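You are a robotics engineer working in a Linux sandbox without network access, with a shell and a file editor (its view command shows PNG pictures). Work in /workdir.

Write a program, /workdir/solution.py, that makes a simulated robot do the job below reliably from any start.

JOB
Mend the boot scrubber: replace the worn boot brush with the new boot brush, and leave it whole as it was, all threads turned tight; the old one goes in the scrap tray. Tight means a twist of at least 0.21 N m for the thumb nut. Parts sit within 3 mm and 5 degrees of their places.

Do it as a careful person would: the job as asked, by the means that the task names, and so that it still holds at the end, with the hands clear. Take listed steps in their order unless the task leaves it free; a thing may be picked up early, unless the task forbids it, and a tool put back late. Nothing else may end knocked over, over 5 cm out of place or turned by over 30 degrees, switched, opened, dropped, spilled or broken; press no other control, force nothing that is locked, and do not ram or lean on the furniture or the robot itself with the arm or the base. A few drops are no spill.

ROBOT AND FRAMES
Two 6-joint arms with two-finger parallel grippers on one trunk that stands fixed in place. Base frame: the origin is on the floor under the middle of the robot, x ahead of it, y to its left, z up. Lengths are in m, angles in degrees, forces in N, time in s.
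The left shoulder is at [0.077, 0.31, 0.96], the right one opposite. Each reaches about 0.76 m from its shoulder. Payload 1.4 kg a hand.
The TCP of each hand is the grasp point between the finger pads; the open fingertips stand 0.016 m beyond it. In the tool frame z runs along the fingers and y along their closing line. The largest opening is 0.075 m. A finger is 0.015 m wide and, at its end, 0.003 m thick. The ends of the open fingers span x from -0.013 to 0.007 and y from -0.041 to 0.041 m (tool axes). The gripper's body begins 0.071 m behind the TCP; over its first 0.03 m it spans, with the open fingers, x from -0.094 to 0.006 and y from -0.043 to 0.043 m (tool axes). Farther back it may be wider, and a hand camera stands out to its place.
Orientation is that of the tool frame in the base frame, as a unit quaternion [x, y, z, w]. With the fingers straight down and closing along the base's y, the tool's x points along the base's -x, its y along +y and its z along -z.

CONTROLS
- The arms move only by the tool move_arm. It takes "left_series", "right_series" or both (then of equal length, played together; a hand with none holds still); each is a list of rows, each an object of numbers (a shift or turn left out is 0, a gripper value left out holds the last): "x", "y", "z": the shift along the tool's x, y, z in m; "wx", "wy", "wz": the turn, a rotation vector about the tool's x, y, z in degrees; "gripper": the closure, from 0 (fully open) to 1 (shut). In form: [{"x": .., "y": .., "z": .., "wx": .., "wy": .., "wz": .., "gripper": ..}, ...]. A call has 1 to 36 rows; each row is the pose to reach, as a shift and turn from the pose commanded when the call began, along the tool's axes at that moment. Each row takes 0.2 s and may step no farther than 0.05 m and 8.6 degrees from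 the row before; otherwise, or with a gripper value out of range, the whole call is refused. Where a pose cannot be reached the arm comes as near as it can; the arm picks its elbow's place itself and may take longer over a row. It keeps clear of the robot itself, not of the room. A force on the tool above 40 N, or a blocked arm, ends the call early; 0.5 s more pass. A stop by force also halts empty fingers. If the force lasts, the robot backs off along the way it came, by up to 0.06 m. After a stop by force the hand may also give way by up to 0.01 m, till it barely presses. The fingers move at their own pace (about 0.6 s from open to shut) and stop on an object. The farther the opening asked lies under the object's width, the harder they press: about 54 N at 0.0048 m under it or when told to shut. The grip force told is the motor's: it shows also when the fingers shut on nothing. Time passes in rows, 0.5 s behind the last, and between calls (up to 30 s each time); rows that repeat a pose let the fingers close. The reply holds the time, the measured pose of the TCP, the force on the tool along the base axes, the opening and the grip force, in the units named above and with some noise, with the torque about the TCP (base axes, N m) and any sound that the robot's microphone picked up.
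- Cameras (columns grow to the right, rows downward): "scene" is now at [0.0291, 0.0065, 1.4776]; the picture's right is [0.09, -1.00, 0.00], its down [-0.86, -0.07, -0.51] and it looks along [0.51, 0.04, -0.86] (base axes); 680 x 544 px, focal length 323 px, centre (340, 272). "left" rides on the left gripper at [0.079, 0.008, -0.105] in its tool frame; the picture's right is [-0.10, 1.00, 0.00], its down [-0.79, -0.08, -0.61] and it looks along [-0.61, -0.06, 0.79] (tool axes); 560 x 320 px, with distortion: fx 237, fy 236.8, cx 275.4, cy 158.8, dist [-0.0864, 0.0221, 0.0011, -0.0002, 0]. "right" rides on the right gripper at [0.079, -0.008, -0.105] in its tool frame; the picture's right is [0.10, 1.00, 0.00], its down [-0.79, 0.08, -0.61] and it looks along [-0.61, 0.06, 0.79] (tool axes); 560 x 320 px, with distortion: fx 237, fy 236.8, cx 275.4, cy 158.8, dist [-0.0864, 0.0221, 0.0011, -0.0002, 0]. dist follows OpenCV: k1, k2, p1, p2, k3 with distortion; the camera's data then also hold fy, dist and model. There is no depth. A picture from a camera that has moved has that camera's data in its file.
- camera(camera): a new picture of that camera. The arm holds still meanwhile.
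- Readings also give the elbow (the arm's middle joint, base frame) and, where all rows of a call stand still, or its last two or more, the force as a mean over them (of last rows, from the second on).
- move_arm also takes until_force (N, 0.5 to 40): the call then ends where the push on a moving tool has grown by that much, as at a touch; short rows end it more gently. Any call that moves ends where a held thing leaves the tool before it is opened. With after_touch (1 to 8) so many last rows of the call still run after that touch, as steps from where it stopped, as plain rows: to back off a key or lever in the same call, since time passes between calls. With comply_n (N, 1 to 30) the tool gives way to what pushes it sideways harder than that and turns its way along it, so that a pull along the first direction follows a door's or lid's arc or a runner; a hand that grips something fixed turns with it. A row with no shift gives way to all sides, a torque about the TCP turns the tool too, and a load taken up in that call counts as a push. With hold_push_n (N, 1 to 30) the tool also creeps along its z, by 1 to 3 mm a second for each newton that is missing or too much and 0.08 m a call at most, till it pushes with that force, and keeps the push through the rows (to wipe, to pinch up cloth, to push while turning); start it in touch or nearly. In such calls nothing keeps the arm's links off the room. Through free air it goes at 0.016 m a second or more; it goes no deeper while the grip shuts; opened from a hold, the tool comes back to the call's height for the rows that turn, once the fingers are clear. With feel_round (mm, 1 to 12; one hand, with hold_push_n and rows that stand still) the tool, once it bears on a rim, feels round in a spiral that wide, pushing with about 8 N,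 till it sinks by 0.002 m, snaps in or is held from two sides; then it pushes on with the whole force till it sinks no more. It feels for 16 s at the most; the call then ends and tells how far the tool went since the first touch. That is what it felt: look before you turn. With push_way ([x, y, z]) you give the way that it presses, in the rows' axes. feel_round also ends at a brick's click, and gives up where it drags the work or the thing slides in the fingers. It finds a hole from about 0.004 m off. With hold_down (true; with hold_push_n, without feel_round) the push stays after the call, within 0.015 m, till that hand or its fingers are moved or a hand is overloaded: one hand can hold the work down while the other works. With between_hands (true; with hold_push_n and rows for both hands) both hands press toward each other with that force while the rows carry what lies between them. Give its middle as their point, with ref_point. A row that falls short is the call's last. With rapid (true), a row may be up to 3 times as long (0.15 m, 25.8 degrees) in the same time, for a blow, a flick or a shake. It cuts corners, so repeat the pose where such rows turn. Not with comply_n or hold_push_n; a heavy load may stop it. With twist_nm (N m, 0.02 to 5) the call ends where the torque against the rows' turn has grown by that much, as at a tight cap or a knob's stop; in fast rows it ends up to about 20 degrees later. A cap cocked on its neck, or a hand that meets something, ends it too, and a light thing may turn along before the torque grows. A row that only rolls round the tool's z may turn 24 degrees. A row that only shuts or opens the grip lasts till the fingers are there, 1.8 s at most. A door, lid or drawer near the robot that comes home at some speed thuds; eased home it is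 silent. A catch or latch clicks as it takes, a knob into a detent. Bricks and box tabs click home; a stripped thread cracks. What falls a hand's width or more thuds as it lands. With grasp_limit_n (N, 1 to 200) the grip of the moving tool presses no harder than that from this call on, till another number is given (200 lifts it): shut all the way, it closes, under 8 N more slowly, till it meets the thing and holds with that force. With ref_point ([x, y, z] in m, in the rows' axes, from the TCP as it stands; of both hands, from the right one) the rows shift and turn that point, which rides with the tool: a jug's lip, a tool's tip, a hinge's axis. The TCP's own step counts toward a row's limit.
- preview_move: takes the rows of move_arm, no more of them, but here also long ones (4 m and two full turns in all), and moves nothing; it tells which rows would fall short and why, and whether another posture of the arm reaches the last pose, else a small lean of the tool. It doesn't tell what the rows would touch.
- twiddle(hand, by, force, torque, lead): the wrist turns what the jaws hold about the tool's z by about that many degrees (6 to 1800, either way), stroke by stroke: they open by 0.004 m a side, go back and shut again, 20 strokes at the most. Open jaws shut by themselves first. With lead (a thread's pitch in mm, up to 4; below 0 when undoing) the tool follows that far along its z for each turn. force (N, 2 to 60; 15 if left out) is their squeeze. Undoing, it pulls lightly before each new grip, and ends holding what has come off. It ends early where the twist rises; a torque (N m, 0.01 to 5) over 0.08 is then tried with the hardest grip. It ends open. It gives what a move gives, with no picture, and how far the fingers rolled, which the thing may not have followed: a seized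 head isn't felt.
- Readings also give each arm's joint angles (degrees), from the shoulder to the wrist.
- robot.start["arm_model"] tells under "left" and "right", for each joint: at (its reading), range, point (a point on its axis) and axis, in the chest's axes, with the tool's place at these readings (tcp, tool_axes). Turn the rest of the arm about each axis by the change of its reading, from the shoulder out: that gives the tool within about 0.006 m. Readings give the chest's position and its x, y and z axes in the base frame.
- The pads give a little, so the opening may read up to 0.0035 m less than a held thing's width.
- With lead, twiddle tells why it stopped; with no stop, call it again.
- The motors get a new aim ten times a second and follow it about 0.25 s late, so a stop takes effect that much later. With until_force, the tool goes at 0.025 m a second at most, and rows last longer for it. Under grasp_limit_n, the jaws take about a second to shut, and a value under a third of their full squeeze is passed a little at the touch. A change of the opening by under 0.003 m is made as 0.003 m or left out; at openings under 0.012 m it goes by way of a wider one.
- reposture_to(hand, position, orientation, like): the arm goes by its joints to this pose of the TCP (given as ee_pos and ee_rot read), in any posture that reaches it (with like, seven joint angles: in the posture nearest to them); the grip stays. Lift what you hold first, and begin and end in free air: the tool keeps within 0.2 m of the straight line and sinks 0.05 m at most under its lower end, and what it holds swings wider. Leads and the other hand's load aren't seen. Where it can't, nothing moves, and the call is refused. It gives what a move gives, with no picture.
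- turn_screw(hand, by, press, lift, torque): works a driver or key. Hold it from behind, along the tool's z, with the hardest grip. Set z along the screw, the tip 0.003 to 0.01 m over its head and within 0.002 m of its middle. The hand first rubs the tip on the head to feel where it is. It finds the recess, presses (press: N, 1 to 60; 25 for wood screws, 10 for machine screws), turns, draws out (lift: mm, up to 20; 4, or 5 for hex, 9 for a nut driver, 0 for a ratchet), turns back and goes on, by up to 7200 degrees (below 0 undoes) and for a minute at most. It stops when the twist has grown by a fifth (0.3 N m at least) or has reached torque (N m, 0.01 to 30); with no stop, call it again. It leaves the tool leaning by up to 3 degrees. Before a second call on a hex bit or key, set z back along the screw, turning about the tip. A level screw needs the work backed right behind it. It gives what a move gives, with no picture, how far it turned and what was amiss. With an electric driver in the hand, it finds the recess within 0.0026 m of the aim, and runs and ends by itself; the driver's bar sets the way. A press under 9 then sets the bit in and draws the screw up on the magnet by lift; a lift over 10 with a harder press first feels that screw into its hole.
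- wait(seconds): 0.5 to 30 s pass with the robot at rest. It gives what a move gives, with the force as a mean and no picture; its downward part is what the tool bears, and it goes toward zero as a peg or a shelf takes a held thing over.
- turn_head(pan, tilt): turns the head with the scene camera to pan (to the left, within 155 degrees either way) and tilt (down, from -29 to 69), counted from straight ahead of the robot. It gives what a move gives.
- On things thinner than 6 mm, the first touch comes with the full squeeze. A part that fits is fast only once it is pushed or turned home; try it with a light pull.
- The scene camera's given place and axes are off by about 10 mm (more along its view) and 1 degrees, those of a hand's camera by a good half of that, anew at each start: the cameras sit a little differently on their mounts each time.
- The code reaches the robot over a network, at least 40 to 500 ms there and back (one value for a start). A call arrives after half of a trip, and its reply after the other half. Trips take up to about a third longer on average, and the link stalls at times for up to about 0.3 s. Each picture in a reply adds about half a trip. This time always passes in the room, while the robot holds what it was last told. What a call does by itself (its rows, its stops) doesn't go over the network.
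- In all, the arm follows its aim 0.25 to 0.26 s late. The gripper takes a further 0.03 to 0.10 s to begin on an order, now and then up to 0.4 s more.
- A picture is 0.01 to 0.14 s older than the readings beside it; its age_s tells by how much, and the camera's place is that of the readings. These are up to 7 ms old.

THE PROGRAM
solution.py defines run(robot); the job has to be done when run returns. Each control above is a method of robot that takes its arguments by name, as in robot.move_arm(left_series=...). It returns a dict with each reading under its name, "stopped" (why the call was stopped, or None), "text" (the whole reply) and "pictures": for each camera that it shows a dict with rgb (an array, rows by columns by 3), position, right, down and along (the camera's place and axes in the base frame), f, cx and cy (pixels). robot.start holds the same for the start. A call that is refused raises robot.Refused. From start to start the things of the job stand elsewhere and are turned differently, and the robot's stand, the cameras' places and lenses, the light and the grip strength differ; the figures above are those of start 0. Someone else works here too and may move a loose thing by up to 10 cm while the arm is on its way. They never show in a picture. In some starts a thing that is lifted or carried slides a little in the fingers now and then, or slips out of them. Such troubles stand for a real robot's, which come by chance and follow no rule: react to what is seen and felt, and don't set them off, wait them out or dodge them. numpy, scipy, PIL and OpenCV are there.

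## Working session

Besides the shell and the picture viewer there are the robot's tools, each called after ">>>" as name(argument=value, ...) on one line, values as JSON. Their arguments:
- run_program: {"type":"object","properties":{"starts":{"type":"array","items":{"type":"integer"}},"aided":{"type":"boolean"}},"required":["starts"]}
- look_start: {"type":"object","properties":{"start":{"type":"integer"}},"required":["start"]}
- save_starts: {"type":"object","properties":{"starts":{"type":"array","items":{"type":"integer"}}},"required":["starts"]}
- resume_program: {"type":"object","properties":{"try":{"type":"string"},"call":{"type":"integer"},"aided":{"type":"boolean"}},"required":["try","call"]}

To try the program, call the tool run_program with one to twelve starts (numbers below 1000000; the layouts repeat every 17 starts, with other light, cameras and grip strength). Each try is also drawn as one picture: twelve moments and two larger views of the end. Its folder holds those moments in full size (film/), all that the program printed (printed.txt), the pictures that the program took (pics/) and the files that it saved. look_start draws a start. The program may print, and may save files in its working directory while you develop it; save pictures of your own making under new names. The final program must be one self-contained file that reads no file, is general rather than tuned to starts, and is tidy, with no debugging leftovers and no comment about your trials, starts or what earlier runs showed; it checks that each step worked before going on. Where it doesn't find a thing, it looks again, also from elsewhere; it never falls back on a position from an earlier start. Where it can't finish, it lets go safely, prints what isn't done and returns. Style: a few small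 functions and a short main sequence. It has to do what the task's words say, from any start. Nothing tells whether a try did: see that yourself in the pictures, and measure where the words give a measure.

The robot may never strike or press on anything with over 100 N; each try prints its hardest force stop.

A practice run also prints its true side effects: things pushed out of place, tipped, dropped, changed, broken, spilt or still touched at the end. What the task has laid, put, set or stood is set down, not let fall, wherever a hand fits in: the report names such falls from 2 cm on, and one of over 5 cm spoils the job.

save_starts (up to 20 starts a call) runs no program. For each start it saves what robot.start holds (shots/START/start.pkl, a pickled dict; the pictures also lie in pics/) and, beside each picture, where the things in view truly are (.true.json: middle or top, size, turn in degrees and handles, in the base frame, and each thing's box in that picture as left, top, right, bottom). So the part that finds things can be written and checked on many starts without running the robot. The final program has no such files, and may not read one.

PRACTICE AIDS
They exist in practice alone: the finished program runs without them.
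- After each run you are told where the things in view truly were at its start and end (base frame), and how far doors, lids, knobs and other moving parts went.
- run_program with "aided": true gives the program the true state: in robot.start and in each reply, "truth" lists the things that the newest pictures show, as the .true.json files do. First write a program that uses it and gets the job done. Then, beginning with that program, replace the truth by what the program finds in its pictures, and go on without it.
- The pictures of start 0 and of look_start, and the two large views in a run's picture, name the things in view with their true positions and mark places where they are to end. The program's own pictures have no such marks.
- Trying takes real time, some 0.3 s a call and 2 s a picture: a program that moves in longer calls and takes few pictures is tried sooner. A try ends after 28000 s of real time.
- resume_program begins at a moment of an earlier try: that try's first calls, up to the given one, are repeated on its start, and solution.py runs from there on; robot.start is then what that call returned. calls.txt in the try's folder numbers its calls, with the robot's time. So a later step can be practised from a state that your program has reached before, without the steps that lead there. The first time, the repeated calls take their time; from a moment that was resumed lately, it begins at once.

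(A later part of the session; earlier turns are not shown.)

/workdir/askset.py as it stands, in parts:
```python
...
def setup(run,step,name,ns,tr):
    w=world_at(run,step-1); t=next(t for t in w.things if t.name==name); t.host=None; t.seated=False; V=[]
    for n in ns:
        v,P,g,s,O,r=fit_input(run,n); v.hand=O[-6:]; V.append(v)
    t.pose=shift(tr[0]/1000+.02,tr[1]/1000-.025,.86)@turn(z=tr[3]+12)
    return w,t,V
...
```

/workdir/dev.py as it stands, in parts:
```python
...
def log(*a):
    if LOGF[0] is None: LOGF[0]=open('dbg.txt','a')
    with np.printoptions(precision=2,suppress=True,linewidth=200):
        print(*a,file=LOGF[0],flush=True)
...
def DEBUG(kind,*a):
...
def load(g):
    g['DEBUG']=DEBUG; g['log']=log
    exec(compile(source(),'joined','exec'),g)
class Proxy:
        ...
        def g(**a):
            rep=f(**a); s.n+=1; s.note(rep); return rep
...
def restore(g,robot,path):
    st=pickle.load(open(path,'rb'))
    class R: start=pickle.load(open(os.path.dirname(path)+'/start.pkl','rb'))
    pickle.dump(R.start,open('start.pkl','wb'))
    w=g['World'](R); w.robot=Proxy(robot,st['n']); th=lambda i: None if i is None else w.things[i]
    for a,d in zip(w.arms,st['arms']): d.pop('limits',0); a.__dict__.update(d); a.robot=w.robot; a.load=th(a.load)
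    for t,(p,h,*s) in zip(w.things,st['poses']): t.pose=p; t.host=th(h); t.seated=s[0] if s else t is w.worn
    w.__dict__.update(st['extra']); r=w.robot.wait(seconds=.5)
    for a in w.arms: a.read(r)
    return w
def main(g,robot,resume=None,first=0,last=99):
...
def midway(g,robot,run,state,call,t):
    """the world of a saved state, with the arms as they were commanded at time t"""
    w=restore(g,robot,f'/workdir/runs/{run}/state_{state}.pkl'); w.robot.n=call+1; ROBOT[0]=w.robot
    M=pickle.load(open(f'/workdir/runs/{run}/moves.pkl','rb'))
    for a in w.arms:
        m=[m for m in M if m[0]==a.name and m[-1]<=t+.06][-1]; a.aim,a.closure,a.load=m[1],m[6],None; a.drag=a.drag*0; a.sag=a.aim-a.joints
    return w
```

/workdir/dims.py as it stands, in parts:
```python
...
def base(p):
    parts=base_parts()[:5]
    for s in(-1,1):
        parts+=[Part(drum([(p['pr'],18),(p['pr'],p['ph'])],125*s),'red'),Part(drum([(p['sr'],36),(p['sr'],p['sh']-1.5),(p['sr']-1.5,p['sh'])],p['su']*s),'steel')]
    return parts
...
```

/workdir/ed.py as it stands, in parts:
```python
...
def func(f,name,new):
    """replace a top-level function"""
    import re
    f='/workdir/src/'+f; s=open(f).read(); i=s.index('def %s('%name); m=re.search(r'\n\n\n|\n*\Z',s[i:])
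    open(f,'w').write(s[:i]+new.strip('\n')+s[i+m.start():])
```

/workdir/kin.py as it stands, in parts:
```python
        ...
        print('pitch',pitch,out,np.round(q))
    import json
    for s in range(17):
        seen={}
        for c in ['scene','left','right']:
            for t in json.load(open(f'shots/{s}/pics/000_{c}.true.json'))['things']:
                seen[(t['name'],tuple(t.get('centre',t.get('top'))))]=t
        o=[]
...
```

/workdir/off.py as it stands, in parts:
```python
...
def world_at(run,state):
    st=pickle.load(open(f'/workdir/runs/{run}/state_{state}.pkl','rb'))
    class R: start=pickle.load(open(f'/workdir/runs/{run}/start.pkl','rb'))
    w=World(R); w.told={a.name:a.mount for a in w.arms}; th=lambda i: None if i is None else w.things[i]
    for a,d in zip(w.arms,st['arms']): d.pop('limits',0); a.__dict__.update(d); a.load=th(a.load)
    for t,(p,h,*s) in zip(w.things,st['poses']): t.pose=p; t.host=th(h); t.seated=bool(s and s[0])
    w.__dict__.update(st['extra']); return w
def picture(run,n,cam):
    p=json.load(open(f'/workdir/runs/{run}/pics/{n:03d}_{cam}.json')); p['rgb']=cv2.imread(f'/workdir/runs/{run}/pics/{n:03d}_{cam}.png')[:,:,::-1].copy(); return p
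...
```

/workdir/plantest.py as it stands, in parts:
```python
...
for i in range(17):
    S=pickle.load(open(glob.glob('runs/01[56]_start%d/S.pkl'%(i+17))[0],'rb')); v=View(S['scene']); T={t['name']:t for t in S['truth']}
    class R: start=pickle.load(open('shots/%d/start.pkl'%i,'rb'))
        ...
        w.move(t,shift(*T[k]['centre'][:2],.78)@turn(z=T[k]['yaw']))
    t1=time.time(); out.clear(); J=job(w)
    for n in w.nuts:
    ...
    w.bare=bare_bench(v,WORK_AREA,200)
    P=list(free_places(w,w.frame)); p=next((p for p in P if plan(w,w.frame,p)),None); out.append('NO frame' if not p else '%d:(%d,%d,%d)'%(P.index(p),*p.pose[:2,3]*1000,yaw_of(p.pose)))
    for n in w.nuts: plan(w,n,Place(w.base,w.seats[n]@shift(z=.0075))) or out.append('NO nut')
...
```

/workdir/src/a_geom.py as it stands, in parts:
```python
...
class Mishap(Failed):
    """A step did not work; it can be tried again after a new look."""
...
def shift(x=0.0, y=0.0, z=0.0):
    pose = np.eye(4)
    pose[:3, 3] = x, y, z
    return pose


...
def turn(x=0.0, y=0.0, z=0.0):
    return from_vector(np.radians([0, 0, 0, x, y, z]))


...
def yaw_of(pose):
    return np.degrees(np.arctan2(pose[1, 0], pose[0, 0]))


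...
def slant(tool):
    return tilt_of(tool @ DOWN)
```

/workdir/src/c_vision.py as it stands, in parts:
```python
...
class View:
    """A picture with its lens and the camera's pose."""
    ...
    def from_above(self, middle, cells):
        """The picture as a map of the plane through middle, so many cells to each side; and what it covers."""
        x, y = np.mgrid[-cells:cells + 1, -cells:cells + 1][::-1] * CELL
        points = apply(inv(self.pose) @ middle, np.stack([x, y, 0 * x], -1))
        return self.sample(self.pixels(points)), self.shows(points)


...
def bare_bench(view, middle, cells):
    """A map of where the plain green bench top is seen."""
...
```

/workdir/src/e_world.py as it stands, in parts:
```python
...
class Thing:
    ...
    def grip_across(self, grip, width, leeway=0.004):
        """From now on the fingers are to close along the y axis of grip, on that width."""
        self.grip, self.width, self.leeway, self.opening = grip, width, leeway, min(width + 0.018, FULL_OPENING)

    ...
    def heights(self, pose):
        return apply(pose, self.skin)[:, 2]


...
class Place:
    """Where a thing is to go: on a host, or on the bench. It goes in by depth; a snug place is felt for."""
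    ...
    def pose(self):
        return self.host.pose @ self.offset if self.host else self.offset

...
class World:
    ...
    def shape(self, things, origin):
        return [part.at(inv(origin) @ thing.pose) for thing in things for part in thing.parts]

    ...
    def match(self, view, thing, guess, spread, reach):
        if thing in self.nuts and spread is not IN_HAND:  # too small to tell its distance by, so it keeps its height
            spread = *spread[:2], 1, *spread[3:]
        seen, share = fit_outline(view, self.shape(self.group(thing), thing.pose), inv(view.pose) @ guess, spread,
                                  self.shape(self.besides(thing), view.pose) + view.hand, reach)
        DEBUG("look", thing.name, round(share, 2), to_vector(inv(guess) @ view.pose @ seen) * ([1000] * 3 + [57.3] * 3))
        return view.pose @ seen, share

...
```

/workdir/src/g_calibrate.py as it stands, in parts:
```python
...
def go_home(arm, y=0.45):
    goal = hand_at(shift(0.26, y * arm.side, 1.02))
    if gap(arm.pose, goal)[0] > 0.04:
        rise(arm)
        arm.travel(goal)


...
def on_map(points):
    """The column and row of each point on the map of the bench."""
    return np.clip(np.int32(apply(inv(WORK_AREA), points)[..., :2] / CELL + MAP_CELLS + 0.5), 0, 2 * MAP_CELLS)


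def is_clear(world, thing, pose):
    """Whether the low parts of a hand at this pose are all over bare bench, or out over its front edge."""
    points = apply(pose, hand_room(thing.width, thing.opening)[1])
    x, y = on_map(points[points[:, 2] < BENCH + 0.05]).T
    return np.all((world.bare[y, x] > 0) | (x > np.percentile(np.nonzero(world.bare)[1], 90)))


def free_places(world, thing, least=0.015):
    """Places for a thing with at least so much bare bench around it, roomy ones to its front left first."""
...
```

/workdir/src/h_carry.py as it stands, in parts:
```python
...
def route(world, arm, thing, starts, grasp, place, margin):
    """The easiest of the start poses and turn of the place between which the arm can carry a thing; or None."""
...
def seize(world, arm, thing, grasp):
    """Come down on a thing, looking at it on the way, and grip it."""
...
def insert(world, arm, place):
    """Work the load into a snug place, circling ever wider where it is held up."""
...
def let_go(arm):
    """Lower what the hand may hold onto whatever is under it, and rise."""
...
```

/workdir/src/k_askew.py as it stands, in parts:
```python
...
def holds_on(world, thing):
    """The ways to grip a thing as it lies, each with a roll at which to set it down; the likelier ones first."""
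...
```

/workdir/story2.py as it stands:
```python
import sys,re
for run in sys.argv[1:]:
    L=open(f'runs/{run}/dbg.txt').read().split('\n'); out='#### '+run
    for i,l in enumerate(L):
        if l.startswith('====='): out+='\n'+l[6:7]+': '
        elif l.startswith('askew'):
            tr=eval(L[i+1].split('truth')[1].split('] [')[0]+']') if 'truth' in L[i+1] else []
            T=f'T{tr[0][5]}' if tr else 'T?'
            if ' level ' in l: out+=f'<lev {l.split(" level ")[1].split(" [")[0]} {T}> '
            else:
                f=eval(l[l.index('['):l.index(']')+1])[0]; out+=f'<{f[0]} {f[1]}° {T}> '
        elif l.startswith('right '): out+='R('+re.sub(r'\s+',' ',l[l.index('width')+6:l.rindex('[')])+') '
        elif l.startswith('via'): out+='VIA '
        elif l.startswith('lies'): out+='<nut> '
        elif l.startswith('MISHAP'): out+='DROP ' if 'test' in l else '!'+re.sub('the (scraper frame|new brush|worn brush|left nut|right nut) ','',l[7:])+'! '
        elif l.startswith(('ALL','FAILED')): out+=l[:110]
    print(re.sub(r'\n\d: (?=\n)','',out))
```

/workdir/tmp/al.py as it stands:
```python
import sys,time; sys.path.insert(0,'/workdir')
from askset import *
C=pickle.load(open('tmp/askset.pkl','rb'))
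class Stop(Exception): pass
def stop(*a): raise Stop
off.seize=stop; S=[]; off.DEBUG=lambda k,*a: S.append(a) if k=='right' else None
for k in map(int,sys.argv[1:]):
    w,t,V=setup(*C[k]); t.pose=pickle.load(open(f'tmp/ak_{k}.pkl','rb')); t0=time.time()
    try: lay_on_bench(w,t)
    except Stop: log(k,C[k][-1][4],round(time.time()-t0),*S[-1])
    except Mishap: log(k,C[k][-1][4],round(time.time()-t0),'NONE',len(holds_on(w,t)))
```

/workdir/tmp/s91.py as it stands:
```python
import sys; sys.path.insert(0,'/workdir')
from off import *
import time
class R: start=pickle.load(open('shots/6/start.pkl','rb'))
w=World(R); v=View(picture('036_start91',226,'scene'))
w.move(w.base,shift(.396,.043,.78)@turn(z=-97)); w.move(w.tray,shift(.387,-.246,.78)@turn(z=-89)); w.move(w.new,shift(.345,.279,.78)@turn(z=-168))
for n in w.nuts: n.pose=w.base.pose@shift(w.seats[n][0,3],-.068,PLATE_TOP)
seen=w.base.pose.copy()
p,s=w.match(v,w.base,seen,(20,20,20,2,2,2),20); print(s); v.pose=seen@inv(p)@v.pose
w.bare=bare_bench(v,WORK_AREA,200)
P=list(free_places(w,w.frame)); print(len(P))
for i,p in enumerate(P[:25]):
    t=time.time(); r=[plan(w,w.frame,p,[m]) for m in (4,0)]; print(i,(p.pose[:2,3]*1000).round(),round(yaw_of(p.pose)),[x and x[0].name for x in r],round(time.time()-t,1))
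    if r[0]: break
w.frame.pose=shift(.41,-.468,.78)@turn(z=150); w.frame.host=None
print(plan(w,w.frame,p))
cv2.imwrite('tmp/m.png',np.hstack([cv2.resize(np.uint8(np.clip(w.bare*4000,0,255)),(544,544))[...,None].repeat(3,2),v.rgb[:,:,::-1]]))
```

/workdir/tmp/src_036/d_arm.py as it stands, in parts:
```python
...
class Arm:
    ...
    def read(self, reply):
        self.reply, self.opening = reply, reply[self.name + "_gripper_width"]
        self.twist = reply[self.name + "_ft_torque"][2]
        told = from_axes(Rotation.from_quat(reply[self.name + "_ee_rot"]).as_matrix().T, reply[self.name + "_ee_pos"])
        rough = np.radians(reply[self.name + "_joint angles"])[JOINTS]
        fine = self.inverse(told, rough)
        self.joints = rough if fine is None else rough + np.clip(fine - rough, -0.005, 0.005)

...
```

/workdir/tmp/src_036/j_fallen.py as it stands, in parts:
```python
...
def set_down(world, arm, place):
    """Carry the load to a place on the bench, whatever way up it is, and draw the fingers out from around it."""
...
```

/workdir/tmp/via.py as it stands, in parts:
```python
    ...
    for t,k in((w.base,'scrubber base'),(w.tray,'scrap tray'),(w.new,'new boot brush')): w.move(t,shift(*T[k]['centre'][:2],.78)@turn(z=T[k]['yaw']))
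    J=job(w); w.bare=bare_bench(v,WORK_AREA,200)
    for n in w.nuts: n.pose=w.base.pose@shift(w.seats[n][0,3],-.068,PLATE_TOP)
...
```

```bash
cd /workdir && python - <<'E'
s=open('off.py').read()
s=s.replace("w.__dict__.update(st['extra']); return w","w.__dict__.update(st['extra'])\n    if w.bare.shape[0]==401: w.bare=np.pad(np.uint8(w.bare>0),50)\n    return w")
open('off.py','w').write(s)
s=open('dev.py').read()
s=s.replace("w.__dict__.update(st['extra']); r=w.robot.wait(seconds=.5)","w.__dict__.update(st['extra']); r=w.robot.wait(seconds=.5)\n    if w.bare.shape[0]==401: w.bare=np.pad(np.uint8(w.bare>0),50)")
open('dev.py','w').write(s)
for f in('plantest.py','tmp/via.py','tmp/s91.py'):
    s=open(f).read().replace('WORK_AREA,200','WORK_AREA,MAP_CELLS'); open(f,'w').write(s)
s=open('tmp/al.py').read().replace("log(k,C[k][-1][4],round(time.time()-t0),*S[-1])","log(k,C[k][-1][4],round(time.time()-t0),*S[-1])"); open('tmp/al.py','w').write(s)
E
(python plantest.py > tmp/v0.txt 2>&1 & python tmp/al.py $(seq 0 19) > tmp/v1.txt 2>&1; wait); cut -d'|' -f1,3- tmp/v0.txt; cat tmp/v1.txt | cut -c1-150
```

```text
0 [] l 0 200 | r 5 0 42/-1 | l 15 -35 72/-64 | l -10 -12 120/66 | 0:(324,427,-90) | l 5 0 7/5 | r 5 0 -11/-4 0 2
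1 [] l 0 200 | r 5 0 27/-20 | l 5 -35 -8/-59 | l -15 -12 -55/-128 | 0:(225,418,-90) | l 5 0 -91/-15 | r 5 0 26/16 0 2
2 [] l 0 200 | r 25 0 38/-12 | l 5 -35 21/-67 | l 0 -12 119/47 | 0:(333,453,-105) | l 5 0 1/0 | r 5 0 -18/-11 0 2
3 [] l 0 200 | r 20 0 54/0 | l 5 -35 14/-54 | l 5 -12 -52/-103 | 0:(351,355,-90) | l 5 0 0/-4 | r 5 0 3/7 0 2
4 [] l 5 200 | r 35 0 41/-3 | l 10 -35 -27/-76 | NO frame | l 5 0 -5/-26 | r 5 0 45/70 0 2
5 [] l 0 200 | r 25 0 33/-15 | l 5 -35 -77/-76 | l 0 -12 110/64 | 0:(333,445,-90) | l 5 0 -8/-8 | r 5 0 -26/-18 0 2
6 [] l 0 200 | r 10 0 37/-8 | l 5 -35 18/-64 | l -10 -12 121/56 | 0:(297,472,-90) | l 5 0 6/3 | r 5 0 -19/-11 0 2
7 [] l 0 200 | r 30 0 54/-11 | l 5 -35 74/-56 | l 5 -12 -53/-110 | 0:(369,400,-90) | l 5 0 -2/-6 | r 5 0 2/6 0 2
8 [] l 10 200 | r 35 0 47/-4 | l 25 -35 -48/-69 | l 25 -12 -67/-72 | 0:(567,391,-60) | l 5 0 -17/-59 | r 5 0 53/78 0 3
9 [] l 0 200 | r 5 0 45/0 | l 10 -35 75/-59 | l 10 -12 -57/-100 | 0:(360,337,-90) | l 5 0 -6/-9 | r 5 0 -7/0 0 2
10 [] l 0 200 | r 15 0 35/-23 | l 5 -35 2/-64 | l -10 -12 122/31 | 0:(315,553,-105) | l 5 0 4/1 | r 5 0 -22/-14 0 2
11 [] l 0 200 | r 10 0 56/0 | l 5 -35 -78/-49 | l 5 -12 -46/-99 | 0:(369,337,-90) | l 5 0 7/1 | r 5 0 7/11 0 2
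12 [] l 0 200 | r 15 0 40/-5 | l 5 -35 8/-67 | l 15 -12 -64/17 | 0:(585,283,-165) | l 5 0 3/1 | r 5 0 -15/-8 0 2
13 [] l 0 200 | r 40 -20 65/-7 | l 20 -35 23/-53 | l 20 -12 -51/18 | 0:(486,391,-150) | l 5 0 2/-2 | r -5 0 -107/-105 0 5
14 [] l 0 200 | r 5 0 60/3 | l 5 -35 13/-27 | l 5 -12 -25/-66 | 0:(324,391,-45) | l 5 0 -43/-14 | r 5 0 -2/0 0 1
15 [] l 10 133 | r 40 -60 36/-15 | l -5 -50 -24/100 | r 40 -12 33/-2 | 0:(530,-401,-15) | l 15 0 -1/0 | l 15 0 11/8 0 14
16 [] l 0 200 | r 5 0 42/8 | l 10 -35 43/-58 | l 10 -12 -56/-111 | 0:(306,382,-90) | l 5 0 -4/-8 | r 5 0 -9/-1 0 2
0 52 2 NONE 12
1 2 4 worn brush right width 0.052 [ 0.  0. 11.] roll 0 slants 2 0 [ 378. -437.  780.]
2 24 2 new brush left width 0.036 [30.  0. 33.] roll 0 slants 23 0 [504. 247. 780.]
3 22 2 scraper frame left width 0.003 [78.4  0.  15. ] roll 0 slants 23 0 [261. 499. 780.]
4 9 2 worn brush left width 0.036 [ 0.  0. 29.] roll 0 slants 14 10 [459. 319. 780.]
5 40 2 new brush right width 0.052 [ 0.  0. 11.] roll -125 slants 39 56 [ 324.   -410.    819.82]
6 121 2 NONE 0
7 24 2 scraper frame left width 0.003 [-78.4 -12.   15. ] roll 0 slants 23 0 [549. 283. 780.]
8 98 5 worn brush right width 0.039 [ 0.   8.4 19.5] roll -35 slants 14 56 [ 459.   -455.    794.42]
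9 113 3 worn brush right width 0.039 [ 0.   0.  19.5] roll 35 slants 22 55 [ 459.   -455.    794.22]
10 48 1 scraper frame left width 0.003 [-78.4   0.   15. ] roll 0 slants 38 10 [324. 427. 780.]
11 13 3 worn brush left width 0.052 [ 0.  0. 11.] roll 0 slants 12 0 [441. 544. 780.]
12 0 3 worn brush left width 0.052 [ 0.  0. 11.] roll 0 slants 1 0 [450. 562. 780.]
13 113 4 worn brush right width 0.039 [ 0.   0.  19.5] roll 35 slants 22 55 [ 342.   -392.    794.22]
14 113 3 worn brush right width 0.039 [ 0.   0.  19.5] roll 35 slants 22 55 [ 342.   -392.    794.22]
Traceback (most recent call last):
  File "/workdir/tmp/al.py", line 8, in <module>
    w,t,V=setup(*C[k]); t.pose=pickle.load(open(f'tmp/ak_{k}.pkl','rb')); t0=time.time()
                                           ~~~~^^^^^^^^^^^^^^^^^^^^^^^^
FileNotFoundError: [Errno 2] No such file or directory: 'tmp/ak_15.pkl'
```

```bash
cd /workdir && cat > tmp/maps.py <<'E'
import sys; sys.path.insert(0,'/workdir')
from off import *
import glob
ims=[]
for run in sys.argv[1:]:
    f=sorted(glob.glob(f'runs/{run}/pics/*_scene.png'))[-1]; n=int(f.split('/')[-1][:3])
    v=View(picture(run,n,'scene')); bare=bare_bench(v,WORK_AREA,MAP_CELLS)
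    seen=np.clip(v.from_above(WORK_AREA,MAP_CELLS)[0]@inv(OPPONENT).T*1.5,0,255).astype(np.uint8)[:,:,::-1].copy()
    seen[cv2.morphologyEx(bare,cv2.MORPH_GRADIENT,np.ones((2,2)))>0]=(0,255,255)
    for y in(-.6,-.5,.7): seen[on_map([.3,y,0])[1],::4]=(255,0,255)
    ims.append(np.rot90(seen,-1)[:,::-1][:,::-1][100:330])
cv2.imwrite('tmp/m.png',cv2.resize(np.vstack([np.hstack(ims[k:k+2]) for k in range(0,len(ims),2)]),None,fx=1.4,fy=1.4))
E
python tmp/maps.py 036_start89 036_start83 036_start90 036_start93 036_start86 036_start82
```

```text
(no output)
```

View /workdir/tmp/m.png

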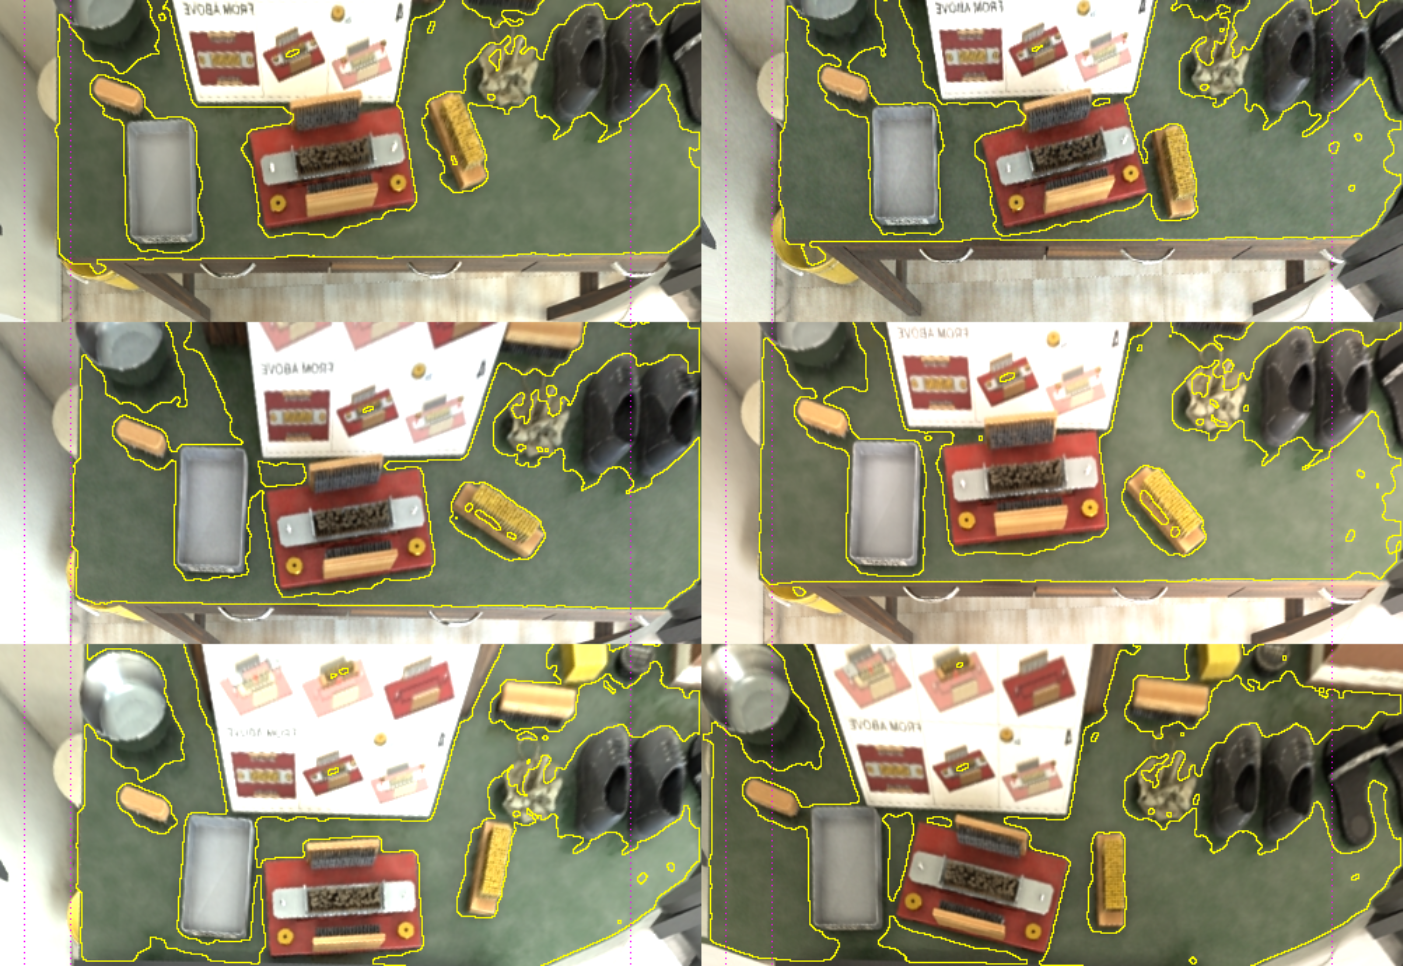

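```bash
cd /workdir && python - <<'E'
import glob,re
P={}
for d in sorted(glob.glob('runs/03[0267]_start*')):
    n=int(d.split('start')[1]); f=sorted(glob.glob(d+'/pics/*_scene.png'),key=lambda f:int(f.split('/')[-1].split('_')[0]))
    f=[x for x in f if 150<int(x.split('/')[-1].split('_')[0])<330]
    if f: P[n%17]=(d[5:],int(f[0].split('/')[-1].split('_')[0]))
print(sorted(P)); 
s=open('plantest.py').read()
s=s.replace("v=View(S['scene']);","v=View(picture(*PICS[i]) if i in PICS else S['scene']);").replace("out=[]\n","out=[]\nimport json\nPICS=%r\ndef picture(run,n,cam='scene'):\n    p=json.load(open(f'/workdir/runs/{run}/pics/{n:03d}_{cam}.json')); p['rgb']=cv2.imread(f'/workdir/runs/{run}/pics/{n:03d}_{cam}.png')[:,:,::-1].copy(); return p\n"%P,1)
s=s.replace("    t1=time.time();","    seen=w.base.pose.copy(); p,sh=w.match(v,w.base,seen,(20,20,20,2,2,2),20); v.pose=seen@inv(p)@v.pose\n    t1=time.time();")
s=s.replace("'%d:(%d,%d,%d)'%(P.index(p),","'%d/%d:(%d,%d,%d)'%(P.index(p),len(P),")
open('plantest.py','w').write(s)
E
python plantest.py | cut -d'|' -f1,5,6
cat > tmp/am.py <<'E'
import sys,time; sys.path.insert(0,'/workdir')
from askset import *
C=pickle.load(open('tmp/askset.pkl','rb'))
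k=0; w,t,V=setup(*C[k]); t.pose=pickle.load(open(f'tmp/ak_{k}.pkl','rb')); print(C[k]); off.DEBUG=lambda *a:0
P=free_places(w,t); print([(p.pose[:2,3]*1000).round().tolist()+[round(yaw_of(p.pose))] for p in P])
for arm,grip,width,grasp,roll in holds_on(w,t): print(arm.name,width,roll,round(slant(t.pose@grasp)),round(slant(turn(x=roll)@grasp)),round(arm.roll(t.pose@grasp)))
E
python tmp/am.py
```

```text
[0, 1, 2, 3, 4, 5, 6, 7, 8, 9, 10, 12, 13, 14, 15, 16]
0 [] l 0 200 | l -10 -12 120/67 | 0/29:(333,427,-90) 
1 [] l 0 200 | l -20 -12 127/35 | 0/5:(261,472,-105) 
2 [] l 0 200 | l 0 -12 119/59 | 0/11:(279,445,-90) 
3 [] l 0 200 | l 5 -12 -52/-105 | 0/45:(351,364,-90) 
4 [] l 5 200 | l -10 -12 109/85 | 0/38:(378,337,-90) 
5 [] l 0 200 | l 0 -12 110/64 | 0/10:(333,445,-90) 
6 [] l 0 200 | l -10 -12 121/53 | 0/34:(315,499,-90) 
7 [] l 0 200 | l 0 -12 -53/-112 | 0/38:(351,409,-90) 
8 [] l 10 200 | l 25 -12 -67/-72 | 0/15:(477,499,-45) 
9 [] l 0 200 | l 10 -12 -57/-98 | 0/38:(351,328,-90) 
10 [] l 0 200 | l -10 -12 122/31 | 0/18:(333,571,-105) 
11 [] l 0 200 | l 5 -12 -46/-98 | 0/7:(342,328,-90) 
12 [] l 0 200 | l 0 -12 118/50 | 0/22:(351,553,-90) 
13 [] l 0 200 | l 5 -12 -51/-119 | 0/46:(405,481,-90) 
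14 [] l 0 200 | l -5 -12 -25/-127 | 0/32:(270,445,-90) 
15 [] l 10 133 | l -15 -12 95/106 | 1/15:(531,571,-45) 
16 [] l 0 200 | l 10 -12 -56/-109 | 0/51:(306,373,-90) 
('035_start0', 3, 'scraper frame', [102, 103, 104], (418, 109, 834, -98.0, 52))
[[342.0, 463.0, -90], [351.0, 526.0, -90], [387.0, 517.0, -105], [369.0, 445.0, -105], [414.0, 526.0, -120], [396.0, 454.0, -120], [414.0, 445.0, -135], [423.0, 562.0, -135], [441.0, 553.0, -60], [594.0, 229.0, -165]]
right 0.003 35 16 45 118
right 0.003 35 16 45 118
right 0.003 35 16 45 118
right 0.003 30 16 50 118
right 0.003 25 16 55 118
right 0.003 25 16 55 118
right 0.003 35 6 55 118
right 0.003 35 6 55 118
right 0.003 40 6 50 118
right 0.003 45 6 45 118
right 0.003 45 6 45 118
right 0.003 45 6 45 118
```

```bash
cd /workdir && python - <<'E'
from ed import *
func('k_askew.py','lay_on_bench','''
def lay_on_bench(world, thing):
    """Take a thing that lies askew to a free place and set it down as nearly upright as can be."""
    places = [(place, least) for least in (0.04, 0.015, 0) for place in free_places(world, thing, least)]
    for arm, grip, width, grasp, roll in holds_on(world, thing):
        thing.grip_across(grip, width, 0.012)
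        tipped = shift(z=-thing.heights(turn(x=roll)).min()) @ turn(x=roll)
        handy = shift(0.38, 0.25 * arm.side, BENCH)
        for place, _ in sorted(places, key=lambda p: gap(p[0].pose, handy)[0] - 6 * p[1])[:40]:
            found = route(world, arm, thing, [thing.pose], grasp, Place(None, place.pose @ tipped), 1)
            if found and is_clear(world, thing, found[1].pose @ grasp):
                DEBUG("right", thing.name, arm.name, "width", width, grip[:3, 3] * 1000, "roll", roll, "slants", round(slant(thing.pose @ grasp)), round(slant(found[1].pose @ grasp)), found[1].pose[:3, 3] * 1000)
                seize(world, arm, thing, grasp)
                set_down(world, arm, found[1])
                return
    raise Mishap(f"the {thing.name} lies where no hand can grip it")
''')
E
python tmp/al.py 0 5 6 8 9 13 | cut -c1-150; cat > tmp/resume37.py <<'E'
import sys,pickle,traceback; sys.path.insert(0,'/workdir')
import dev; dev.load(globals())
RUN,STATE,CALL,T,NAME='%s',%d,%d,%f,'%s'
E
cat tmp/askew_resume.py; for r in 5 14; do grep -B3 -A1 "MISHAP dropped" runs/037_start$r/dbg.txt | tail -5 | cut -c1-90; done; grep -A1 "MISHAP the worn brush does not lie level" runs/037_start12/dbg.txt | head -2 | cut -c1-60
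```

```text
0 52 5 NONE 12
5 40 1 new brush left width 0.052 [ 0.  0. 11.] roll -125 slants 38 55 [387.   589.   819.82]
6 121 3 NONE 0
8 98 6 worn brush right width 0.039 [ 0.   8.4 19.5] roll -35 slants 14 56 [ 459.   -455.    794.42]
9 113 3 worn brush right width 0.039 [ 0.   0.  19.5] roll 35 slants 22 55 [ 459.   -455.    794.22]
13 113 4 worn brush right width 0.039 [ 0.   0.  19.5] roll 35 slants 22 55 [ 342.   -392.    794.22]
import sys,pickle,traceback; sys.path.insert(0,'/workdir')
import dev; dev.load(globals())
def run(robot):
    t=robot.start['time_s']
    name,call,lean=('032_start70',314,0) if t<550 else ('032_start75',374,5)
    w=dev.midway(globals(),robot,name,5,call,t)
    f=w.frame; f.pose=w.arms[0].pose@inv(hand_at(shift(-.012,0,.003),0,lean)); f.host=None; f.seated=False
    first=[True]; place=Place(w.base, shift(z=FRAME_SEAT), 0.026, snug=True)
    def act(world,thing):
        if first.pop() if first else False: raise Mishap('dropped for the test')
        put(w,pick(w,f,place),place)
    try: persist(act,w,f,w.base); log('CYCLE OK',f.mishaps)
    except Exception as e: log('FAILED',repr(e),traceback.format_exc()[-900:])
    pickle.dump(dev.MOVES,open('moves.pkl','wb'))
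    for a in w.arms: let_go(a); go_home(a)
  t432.9 l n 2 [405.14 202.38 889.1 ] F [5.7 0.  1. ] Tz 0.05 w 74.5 g 0.0 
  t434.2 l n 1 [404.94 202.49 888.89] F [ 3.1 -0.9  0.1] Tz 0.05 w 74.5 g 0.0 
DROPPED scraper frame 7
MISHAP dropped for the test
    truth 204 ('scrubber ', 428, 99, 819, -100.0, 0) ('new boot ', 454, 406, 802, 123.0, 0
  t957.4 l n 2 [327.74   3.46 891.35] F [-3.7  5.2 -0.9] Tz -0.04 w 75.0 g 0.0 
  t958.2 l n 1 [327.26   3.57 890.59] F [-2.8  3.  -0.6] Tz -0.03 w 75.0 g 0.1 
DROPPED scraper frame 20
MISHAP dropped for the test
    truth 524 ('scrubber ', 333, -50, 819, -77.0, 0) ('new boot ', 334, -49, 821, -77.0, 0
MISHAP the worn brush does not lie level
    truth 424 ('scrubber ', 438, 26, 819, -100.0, 0) ('new b
```

```bash
cd /workdir && cat > tmp/resume_any.py <<'E'
import sys,pickle,traceback,glob; sys.path.insert(0,'/workdir')
import dev; dev.load(globals())
CASES=[('037_start5',3,204,'frame',(428,99+120,-100)),('037_start14',6,524,'frame',(340,0,-77)),('037_start12',4,424,'worn',(420,-480,-160)),('037_start1',6,None,'frame',None)]
def run(robot):
    t=robot.start['time_s']
    def when(run,call): return float([l for l in open(f'/workdir/runs/{run}/calls.txt') if l.split()[0]==str(call)][0].split()[1])
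    name,step,call,which,at=min((c for c in CASES if c[2]),key=lambda c:abs(when(c[0],c[2])-t))
    w=dev.midway(globals(),robot,name,step-1,call,t); log(name)
    f=getattr(w,which); f.pose=shift(at[0]/1000,at[1]/1000,.87)@turn(z=at[2]); f.host=None; f.seated=False
    _persist=persist; first=[True]
    def fake(action,*a):
        def act(*b):
            if first and first.pop(): raise Mishap('dropped for the test')
            return action(*b)
        return _persist(act,*a)
    globals()['persist']=fake
    _,g,*a=job(w)[step]; log('=====',step)
    try: g(w,*a); log('ALL DONE')
    except Exception as e: log('FAILED',repr(e),traceback.format_exc()[-900:])
    pickle.dump(dev.MOVES,open('moves.pkl','wb'))
    for a in w.arms: let_go(a); go_home(a)
E
cp tmp/resume_any.py solution.py; grep -h "^204 \|^205 " runs/037_start5/calls.txt;  grep -h "^524 \|^525 " runs/037_start14/calls.txt; grep -h "^424 " runs/037_start12/calls.txt
```

```text
204 434.2 s move_arm
205 435.8 s move_arm
524 958.2 s move_arm
525 959.5 s move_arm
424 900.4 s move_arm
```

>>> resume_program(try="037_start5", call=204, aided=true)

```text
start 5: the program ran to its end; ended at 767 s after 111 calls; force stops 2, the hardest at 54 N; side effects: none; picture: runs/038_start5/film.png
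truly, at the start (base frame, m): scrubber base middle [0.428, 0.099, 0.819], turned -100.0 degrees; new boot brush middle [0.454, 0.406, 0.802], turned 123.0 degrees; scraper frame middle [0.428, 0.099, 0.828], turned -100.0 degrees; thumb nut middle [0.449, 0.222, 0.828], turned -100.0 degrees; thumb nut middle [0.407, -0.024, 0.828], turned -100.0 degrees; worn boot brush middle [0.428, 0.099, 0.818], turned -100.0 degrees; scrap top [0.457, -0.183, 0.784], turned -89.0 degrees; scrap tray middle [0.457, -0.183, 0.795], turned -89.0 degrees; middle bench drawer middle [0.456, 0.37, 0.662], slid to 0.0 (shut 0.0, open 0.33); right bench drawer middle [0.456, -0.137, 0.662], slid to 0.0 (shut 0.0, open 0.33); scrubber leaflet middle [0.684, 0.122, 0.913], turned -92.0 degrees
truly, at the end (base frame, m): scrubber base middle [0.428, 0.099, 0.819], turned -100.0 degrees; new boot brush middle [0.454, 0.406, 0.802], turned 123.0 degrees; scraper frame middle [0.327, 0.611, 0.791], turned -89.0 degrees; thumb nut middle [0.383, 0.232, 0.807], turned -134.0 degrees; thumb nut middle [0.338, -0.011, 0.807], turned -22.0 degrees; worn boot brush middle [0.428, 0.099, 0.818], turned -100.0 degrees; scrap top [0.457, -0.183, 0.784], turned -89.0 degrees; scrap tray middle [0.457, -0.183, 0.795], turned -89.0 degrees; sole brush middle [0.6, -0.33, 0.797], turned -70.0 degrees; middle bench drawer middle [0.456, 0.37, 0.662], slid to 0.0 (shut 0.0, open 0.33)
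truly, parts that move: middle bench drawer slides from 0 (shut) to 330 (open) mm: 0 at the start, 0 to 0 on the way, 0 at the end; right bench drawer slides from 0 (shut) to 330 (open) mm: 0 at the start, 0 to 0 on the way, 0 at the end; left small cupboard door turns from 0 (shut) to 112 (open) degrees: 0 at the start, 0 to 0 on the way, 0 at the end; right small cupboard door turns from 0 (shut) to 112 (open) degrees: 0 at the start, 0 to 0 on the way, 0 at the end; left bench drawer slides from 0 (shut) to 330 (open) mm: 0 at the start, 0 to 0 on the way, 0 at the end
Trying again: dropped for the test.
Trying again: the left hand met something.
```

>>> resume_program(try="037_start12", call=424, aided=true)

```text
start 12: the program ran to its end; ended at 1097 s after 106 calls; force stops 0; side effects: none; picture: runs/039_start12/film.png
truly, at the start (base frame, m): scrubber base middle [0.438, 0.026, 0.819], turned -99.0 degrees; new boot brush middle [0.456, 0.346, 0.802], turned 14.0 degrees; scraper frame middle [0.438, 0.026, 0.828], turned -99.0 degrees; thumb nut middle [0.458, 0.149, 0.828], turned -99.0 degrees; thumb nut middle [0.417, -0.097, 0.828], turned -99.0 degrees; worn boot brush middle [0.438, 0.026, 0.818], turned -99.0 degrees; scrap top [0.425, -0.279, 0.784], turned -92.0 degrees; scrap tray middle [0.425, -0.279, 0.795], turned -92.0 degrees; right bench drawer middle [0.456, -0.187, 0.662], slid to 0.0 (shut 0.0, open 0.33); middle bench drawer middle [0.456, 0.32, 0.662], slid to 0.0 (shut 0.0, open 0.33); scrubber leaflet middle [0.692, -0.004, 0.913], turned -91.0 degrees
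truly, at the end (base frame, m): scrubber base middle [0.438, 0.026, 0.819], turned -100.0 degrees; new boot brush middle [0.456, 0.346, 0.802], turned 14.0 degrees; scraper frame middle [0.403, 0.556, 0.791], turned -106.0 degrees; thumb nut middle [0.392, 0.159, 0.807], turned -117.0 degrees; thumb nut middle [0.352, -0.086, 0.807], turned 168.0 degrees; worn boot brush middle [0.431, -0.28, 0.803], turned 178.0 degrees; scrap top [0.423, -0.28, 0.784], turned -92.0 degrees; scrap tray middle [0.423, -0.28, 0.795], turned -92.0 degrees; sole brush middle [0.6, -0.38, 0.797], turned -70.0 degrees; middle bench drawer middle [0.456, 0.32, 0.662], slid to 0.0 (shut 0.0, open 0.33)
truly, parts that move: right bench drawer slides from 0 (shut) to 330 (open) mm: 0 at the start, 0 to 0 on the way, 0 at the end; middle bench drawer slides from 0 (shut) to 330 (open) mm: 0 at the start, 0 to 0 on the way, 0 at the end; left small cupboard door turns from 0 (shut) to 112 (open) degrees: 0 at the start, 0 to 0 on the way, 0 at the end; right small cupboard door turns from 0 (shut) to 112 (open) degrees: 0 at the start, 0 to 0 on the way, 0 at the end; left bench drawer slides from 0 (shut) to 330 (open) mm: 0 at the start, 0 to 0 on the way, 0 at the end
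Trying again: dropped for the test.
```

```bash
cd /workdir; python story2.py $(ls runs | grep "^03[89]" | sort -V) | cut -c1-900
```

```text
#### 038_start5
3: DROP <0.47 176° T52> <0.64 49° T52> <0.4 128° T52> <0.58 55° T52> <0.87 51° T52> R(0.003 [78.4 0. 15. ] roll -5 slants 8 45 ) !the left hand met something! <lev 0.99 1 T0> ALL DONE
#### 039_start12
4: DROP <1.11 112° T113> R(0.039 [ 0. 0. 19.5] roll -35 slants 29 57 ) <1.19 112° T113> R(0.039 [ 0. -8.4 19.5] roll -35 slants 24 56 ) <lev 0.96 1 T0> ALL DONE
```

```bash
cd /workdir && grep "^askew" runs/038_start5/dbg.txt | cut -c1-170; awk '/^right /{p=1} p' runs/038_start5/dbg.txt | grep -v "^cand" | head -42 | cut -c1-220; echo; awk '/^right /{p=1} p' runs/039_start12/dbg.txt | grep -v "^cand\|^look" | head -30 | cut -c1-120
```

```text
askew scraper frame [(0.47, 176), (0.44, 153), (0.44, 18)] [258.29 225.62 804.81] [176.     0.62 -90.93]
askew scraper frame [(0.64, 49), (0.6, 48), (0.6, 127)] [574.25 160.45 813.97] [ -47.77   -9.95 -101.54]
askew scraper frame [(0.4, 128), (0.39, 124), (0.37, 107)] [275.75 173.97 854.56] [130.79  18.9  -94.29]
askew scraper frame [(0.58, 55), (0.51, 51), (0.51, 53)] [580.25 137.37 804.46] [-54.54   3.56 -90.04]
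askew scraper frame [(0.87, 51), (0.87, 51), (0.87, 51)] [407.99 214.44 824.38] [-50.19  -7.97 -98.56]
askew scraper frame level 0.99 1 [361.82 536.08 783.54]
right scraper frame left width 0.003 [78.4  0.  15. ] roll -5 slants 8 45 [351.   436.   782.61]
  t641.9 r n 15 [ 257.25 -451.5  1029.39] F [2.5 0.  0.7] Tz -0.06 w 48.5 g 0.0 {'rapid': True}
  t643.5 l n 1 [ 256.07  451.53 1029.23] F [ 1.3  0.8 -0.4] Tz 0.04 w 21.2 g 0.1 
  t646.4 l n 10 [351.08 163.34 919.77] F [-2.6 -0.2  0.6] Tz -0.02 w 21.2 g 0.0 {'rapid': True}
look scraper frame 0.82 [ 3.31 -5.04  1.68 -1.14 -0.03 -0.03] fit (890, 201)
  t648.8 l n 3 [383.27 143.68 892.02] F [-4.1  2.6  0.2] Tz -0.06 w 21.2 g 0.1 
look scraper frame 0.73 [ 2.1   0.2  -0.66 -0.45 -0.   -0.41] fit (891, 315)
  t651.7 l n 6 [403.79 136.18 871.53] F [-2.8  0.4 -0.9] Tz 0.0 w 21.2 g 0.0 
  t653.4 l n 3 [403.42 133.44 858.99] F [ 0.3 -0.1  1.7] Tz 0.02 w 21.2 g 0.2 
  t654.7 l n 1 [403.2  133.78 858.08] F [1.  0.1 2.7] Tz -0.02 w 2.7 g 59.5 
  t657.9 l n 11 [404.44 130.48 933.2 ] F [-1.7  0.3 -5.1] Tz 0.05 w 2.7 g 58.8 
trail scraper frame 8.1
look scraper frame 0.87 [-0.18 -0.1  -0.03  0.05 -0.15  0.13] fit (892, 335)
  t662.6 l n 15 [333.01 353.58 883.9 ] F [ 2.7 -0.7 -0.7] Tz 0.04 w 2.7 g 59.3 
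trail scraper frame 13.9
  t665.2 l n 6 [330.75 358.54 827.73] F [1.5 1.2 1.2] Tz -0.14 w 2.7 g 59.0  stops so far: 1, the hardest at 46 N stopped in row 6 (left hand): the force on the tool passed its limit at 46 N (the readings are from after 
  t667.0 l n 6 [326.28 357.77 822.31] F [ 0.   0.7 -0.9] Tz -0.12 w 2.7 g 58.5  stops so far: 2, the hardest at 54 N stopped in row 5 (left hand): the force on the tool passed its limit at 54 N (the readings are from aft
settle 2 19.4
  t668.1 l n 1 [326.76 357.53 822.67] F [0.1 1.5 1.5] Tz -0.1 w 2.7 g 59.5  stops so far: 2, the hardest at 54 N
MISHAP the left hand met something
    truth 255 ('scrubber ', 428, 99, 819, -100.0, 0) ('new boot ', 454, 406, 802, 123.0, 0) ('scraper f', 306, 439, 811, -86.0, 13) ('thumb nut', 383, 232, 807, -134.0, 0) ('thumb nut', 338, -11, 807, -22.0, 0) ('worn bo
  t669.3 l n 1 [326.66 357.54 822.77] F [1.2 0.9 0.4] Tz -0.03 w 2.7 g 59.0  stops so far: 2, the hardest at 54 N
  t672.3 l n 10 [323.95 355.85 897.03] F [ 0.3 -1.8 -5.3] Tz 0.06 w 2.7 g 59.0  stops so far: 2, the hardest at 54 N
trail scraper frame 3.6
look scraper frame 0.87 [-0.02  0.03 -0.31 -0.08 -0.17  0.22] fit (893, 339)
  t676.7 l n 13 [342.39 455.53 881.87] F [-0.1 -2.  -1.3] Tz 0.07 w 2.7 g 59.2  stops so far: 2, the hardest at 54 N
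trail scraper frame 4.7
  t679.5 l n 6 [345.16 457.55 812.56] F [-0.9  0.8 -0.9] Tz 0.02 w 2.7 g 58.9  stops so far: 2, the hardest at 54 N
  t681.1 l n 3 [344.67 457.21 815.86] F [ 0.6  1.5 -4.2] Tz 0.02 w 2.7 g 59.2  stops so far: 2, the hardest at 54 N
settle 2 2.3
  t682.7 l n 3 [344.26 457.44 815.55] F [ 1.9  2.2 -3.3] Tz -0.05 w 2.7 g 59.4  stops so far: 2, the hardest at 54 N
  t684.3 l n 3 [344.09 457.24 815.27] F [ 1.3  0.7 -2.4] Tz -0.02 w 2.7 g 58.9  stops so far: 2, the hardest at 54 N
  t685.9 l n 3 [343.43 456.68 814.92] F [ 1.1  1.5 -2.2] Tz 0.05 w 2.7 g 58.6  stops so far: 2, the hardest at 54 N
look scraper frame 0.76 [ 0.02 -0.09  0.11 -0.14 -0.07  0.02] fit (894, 340)
  t688.0 l n 2 [341.77 453.9  806.16] F [0.1 0.8 0.3] Tz -0.01 w 2.7 g 59.0  stops so far: 2, the hardest at 54 N
lower 11.7 [-1.35 -2.44  7.94]
  t689.4 l n 2 [341.59 455.07 801.87] F [-0.2 -0.9 -0.6] Tz 0.0 w 2.7 g 58.9  stops so far: 2, the hardest at 54 N
lower 6.7 [-1.52 -1.28  3.65]
  t690.7 l n 2 [343.87 456.95 799.02] F [-0.1  0.4  1.8] Tz 0.02 w 2.7 g 58.5  stops so far: 2, the hardest at 54 N
lower 1.7 [0.75 0.6  0.8 ]
  t692.1 l n 2 [348.59 457.93 799.38] F [-1.2  1.6  3.3] Tz -0.06 w 2.7 g 58.8  stops so far: 2, the hardest at 54 N
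lower -3.3 [5.48 1.59 1.16]

right worn brush right width 0.039 [ 0.   0.  19.5] roll -35 slants 29 57 [ 351.   -428.    794.42]
  t942.5 r n 1 [ 356.2  -447.27  965.26] F [ 2.4 -1.7  1.4] Tz -0.03 w 56.3 g 0.1 
  t945.2 r n 10 [ 478.28 -529.9   907.81] F [-5.   5.1 -1.8] Tz 0.03 w 56.3 g 0.0 {'rapid': True}
  t947.0 r n 5 [ 440.5  -515.1   839.46] F [-1.2  2.4  0.3] Tz -0.05 w 56.3 g 0.0 
  t949.0 r n 6 [ 426.35 -515.53  819.37] F [ 2.8 -2.7 -1. ] Tz -0.03 w 56.3 g 0.0 
  t950.2 r n 3 [ 427.48 -517.15  823.08] F [ 2.8 -2.7 -1.2] Tz 0.03 w 56.3 g 0.0 
  t951.4 r n 3 [ 426.65 -516.34  821.92] F [-2.4  3.2  0.7] Tz -0.01 w 56.3 g 0.0 
  t952.6 r n 3 [ 427.04 -516.14  820.21] F [-2.7  3.2  0.3] Tz 0.01 w 56.3 g 0.1 
  t953.8 r n 3 [ 428.17 -516.94  820.91] F [-2.5  4.   0.5] Tz -0.01 w 56.3 g 0.0 
  t955.0 r n 3 [ 425.72 -512.11  808.83] F [ 0.9 -1.2  1.1] Tz 0.04 w 56.3 g 0.2 
  t956.5 r n 1 [ 425.11 -511.2   808.85] F [-0.8  0.4  1.5] Tz 0.02 w 38.5 g 58.9 
  t959.5 r n 12 [ 425.03 -509.91  895.55] F [-0.8  0.  -2.9] Tz -0.02 w 38.5 g 59.0 
trail worn brush 5.5
  t963.8 r n 17 [ 350.41 -433.62  895.76] F [ 2.6 -4.1 -0.7] Tz 0.05 w 38.5 g 59.1 
trail worn brush 7.2
  t965.7 r n 6 [ 352.08 -430.53  826.65] F [ 0.  -1.8  3.2] Tz 0.07 w 38.5 g 58.5 
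  t967.1 r n 4 [ 352.88 -432.44  832.57] F [ 0.6  0.8 -3.3] Tz -0.01 w 38.5 g 59.0 
settle 2 2.3
  t968.3 r n 3 [ 351.42 -430.98  825.96] F [-0.3 -0.2  2.1] Tz 0.04 w 38.5 g 59.4 
settle 3 5.0
  t969.7 r n 4 [ 352.88 -433.    830.52] F [ 0.1  0.8 -4.3] Tz -0.05 w 38.5 g 59.0 
  t970.7 r n 2 [ 353.4  -433.02  825.88] F [0.2 0.7 3.8] Tz -0.05 w 38.5 g 59.3 
lower 11.2 [ 0.24 -0.49 11.55]
  t971.7 r n 2 [ 354.01 -431.31  819.33] F [-1.9 -0.8  1.3] Tz 0.04 w 38.5 g 59.3 
lower 6.2 [0.85 1.23 5.  ]
  t972.7 r n 2 [ 353.3  -432.18  815.18] F [1.  1.2 1.7] Tz -0.03 w 38.5 g 58.9 
lower 1.2 [0.14 0.35 0.85]
  t973.7 r n 2 [ 356.48 -434.12  815.65] F [-0.6  0.6  3.1] Tz -0.03 w 38.5 g 59.1 
lower -3.8 [ 3.32 -1.58  1.32]
  t974.9 r n 3 [ 358.26 -437.04  813.9 ] F [-1.3  1.7  6.6] Tz -0.11 w 38.5 g 58.9 
```

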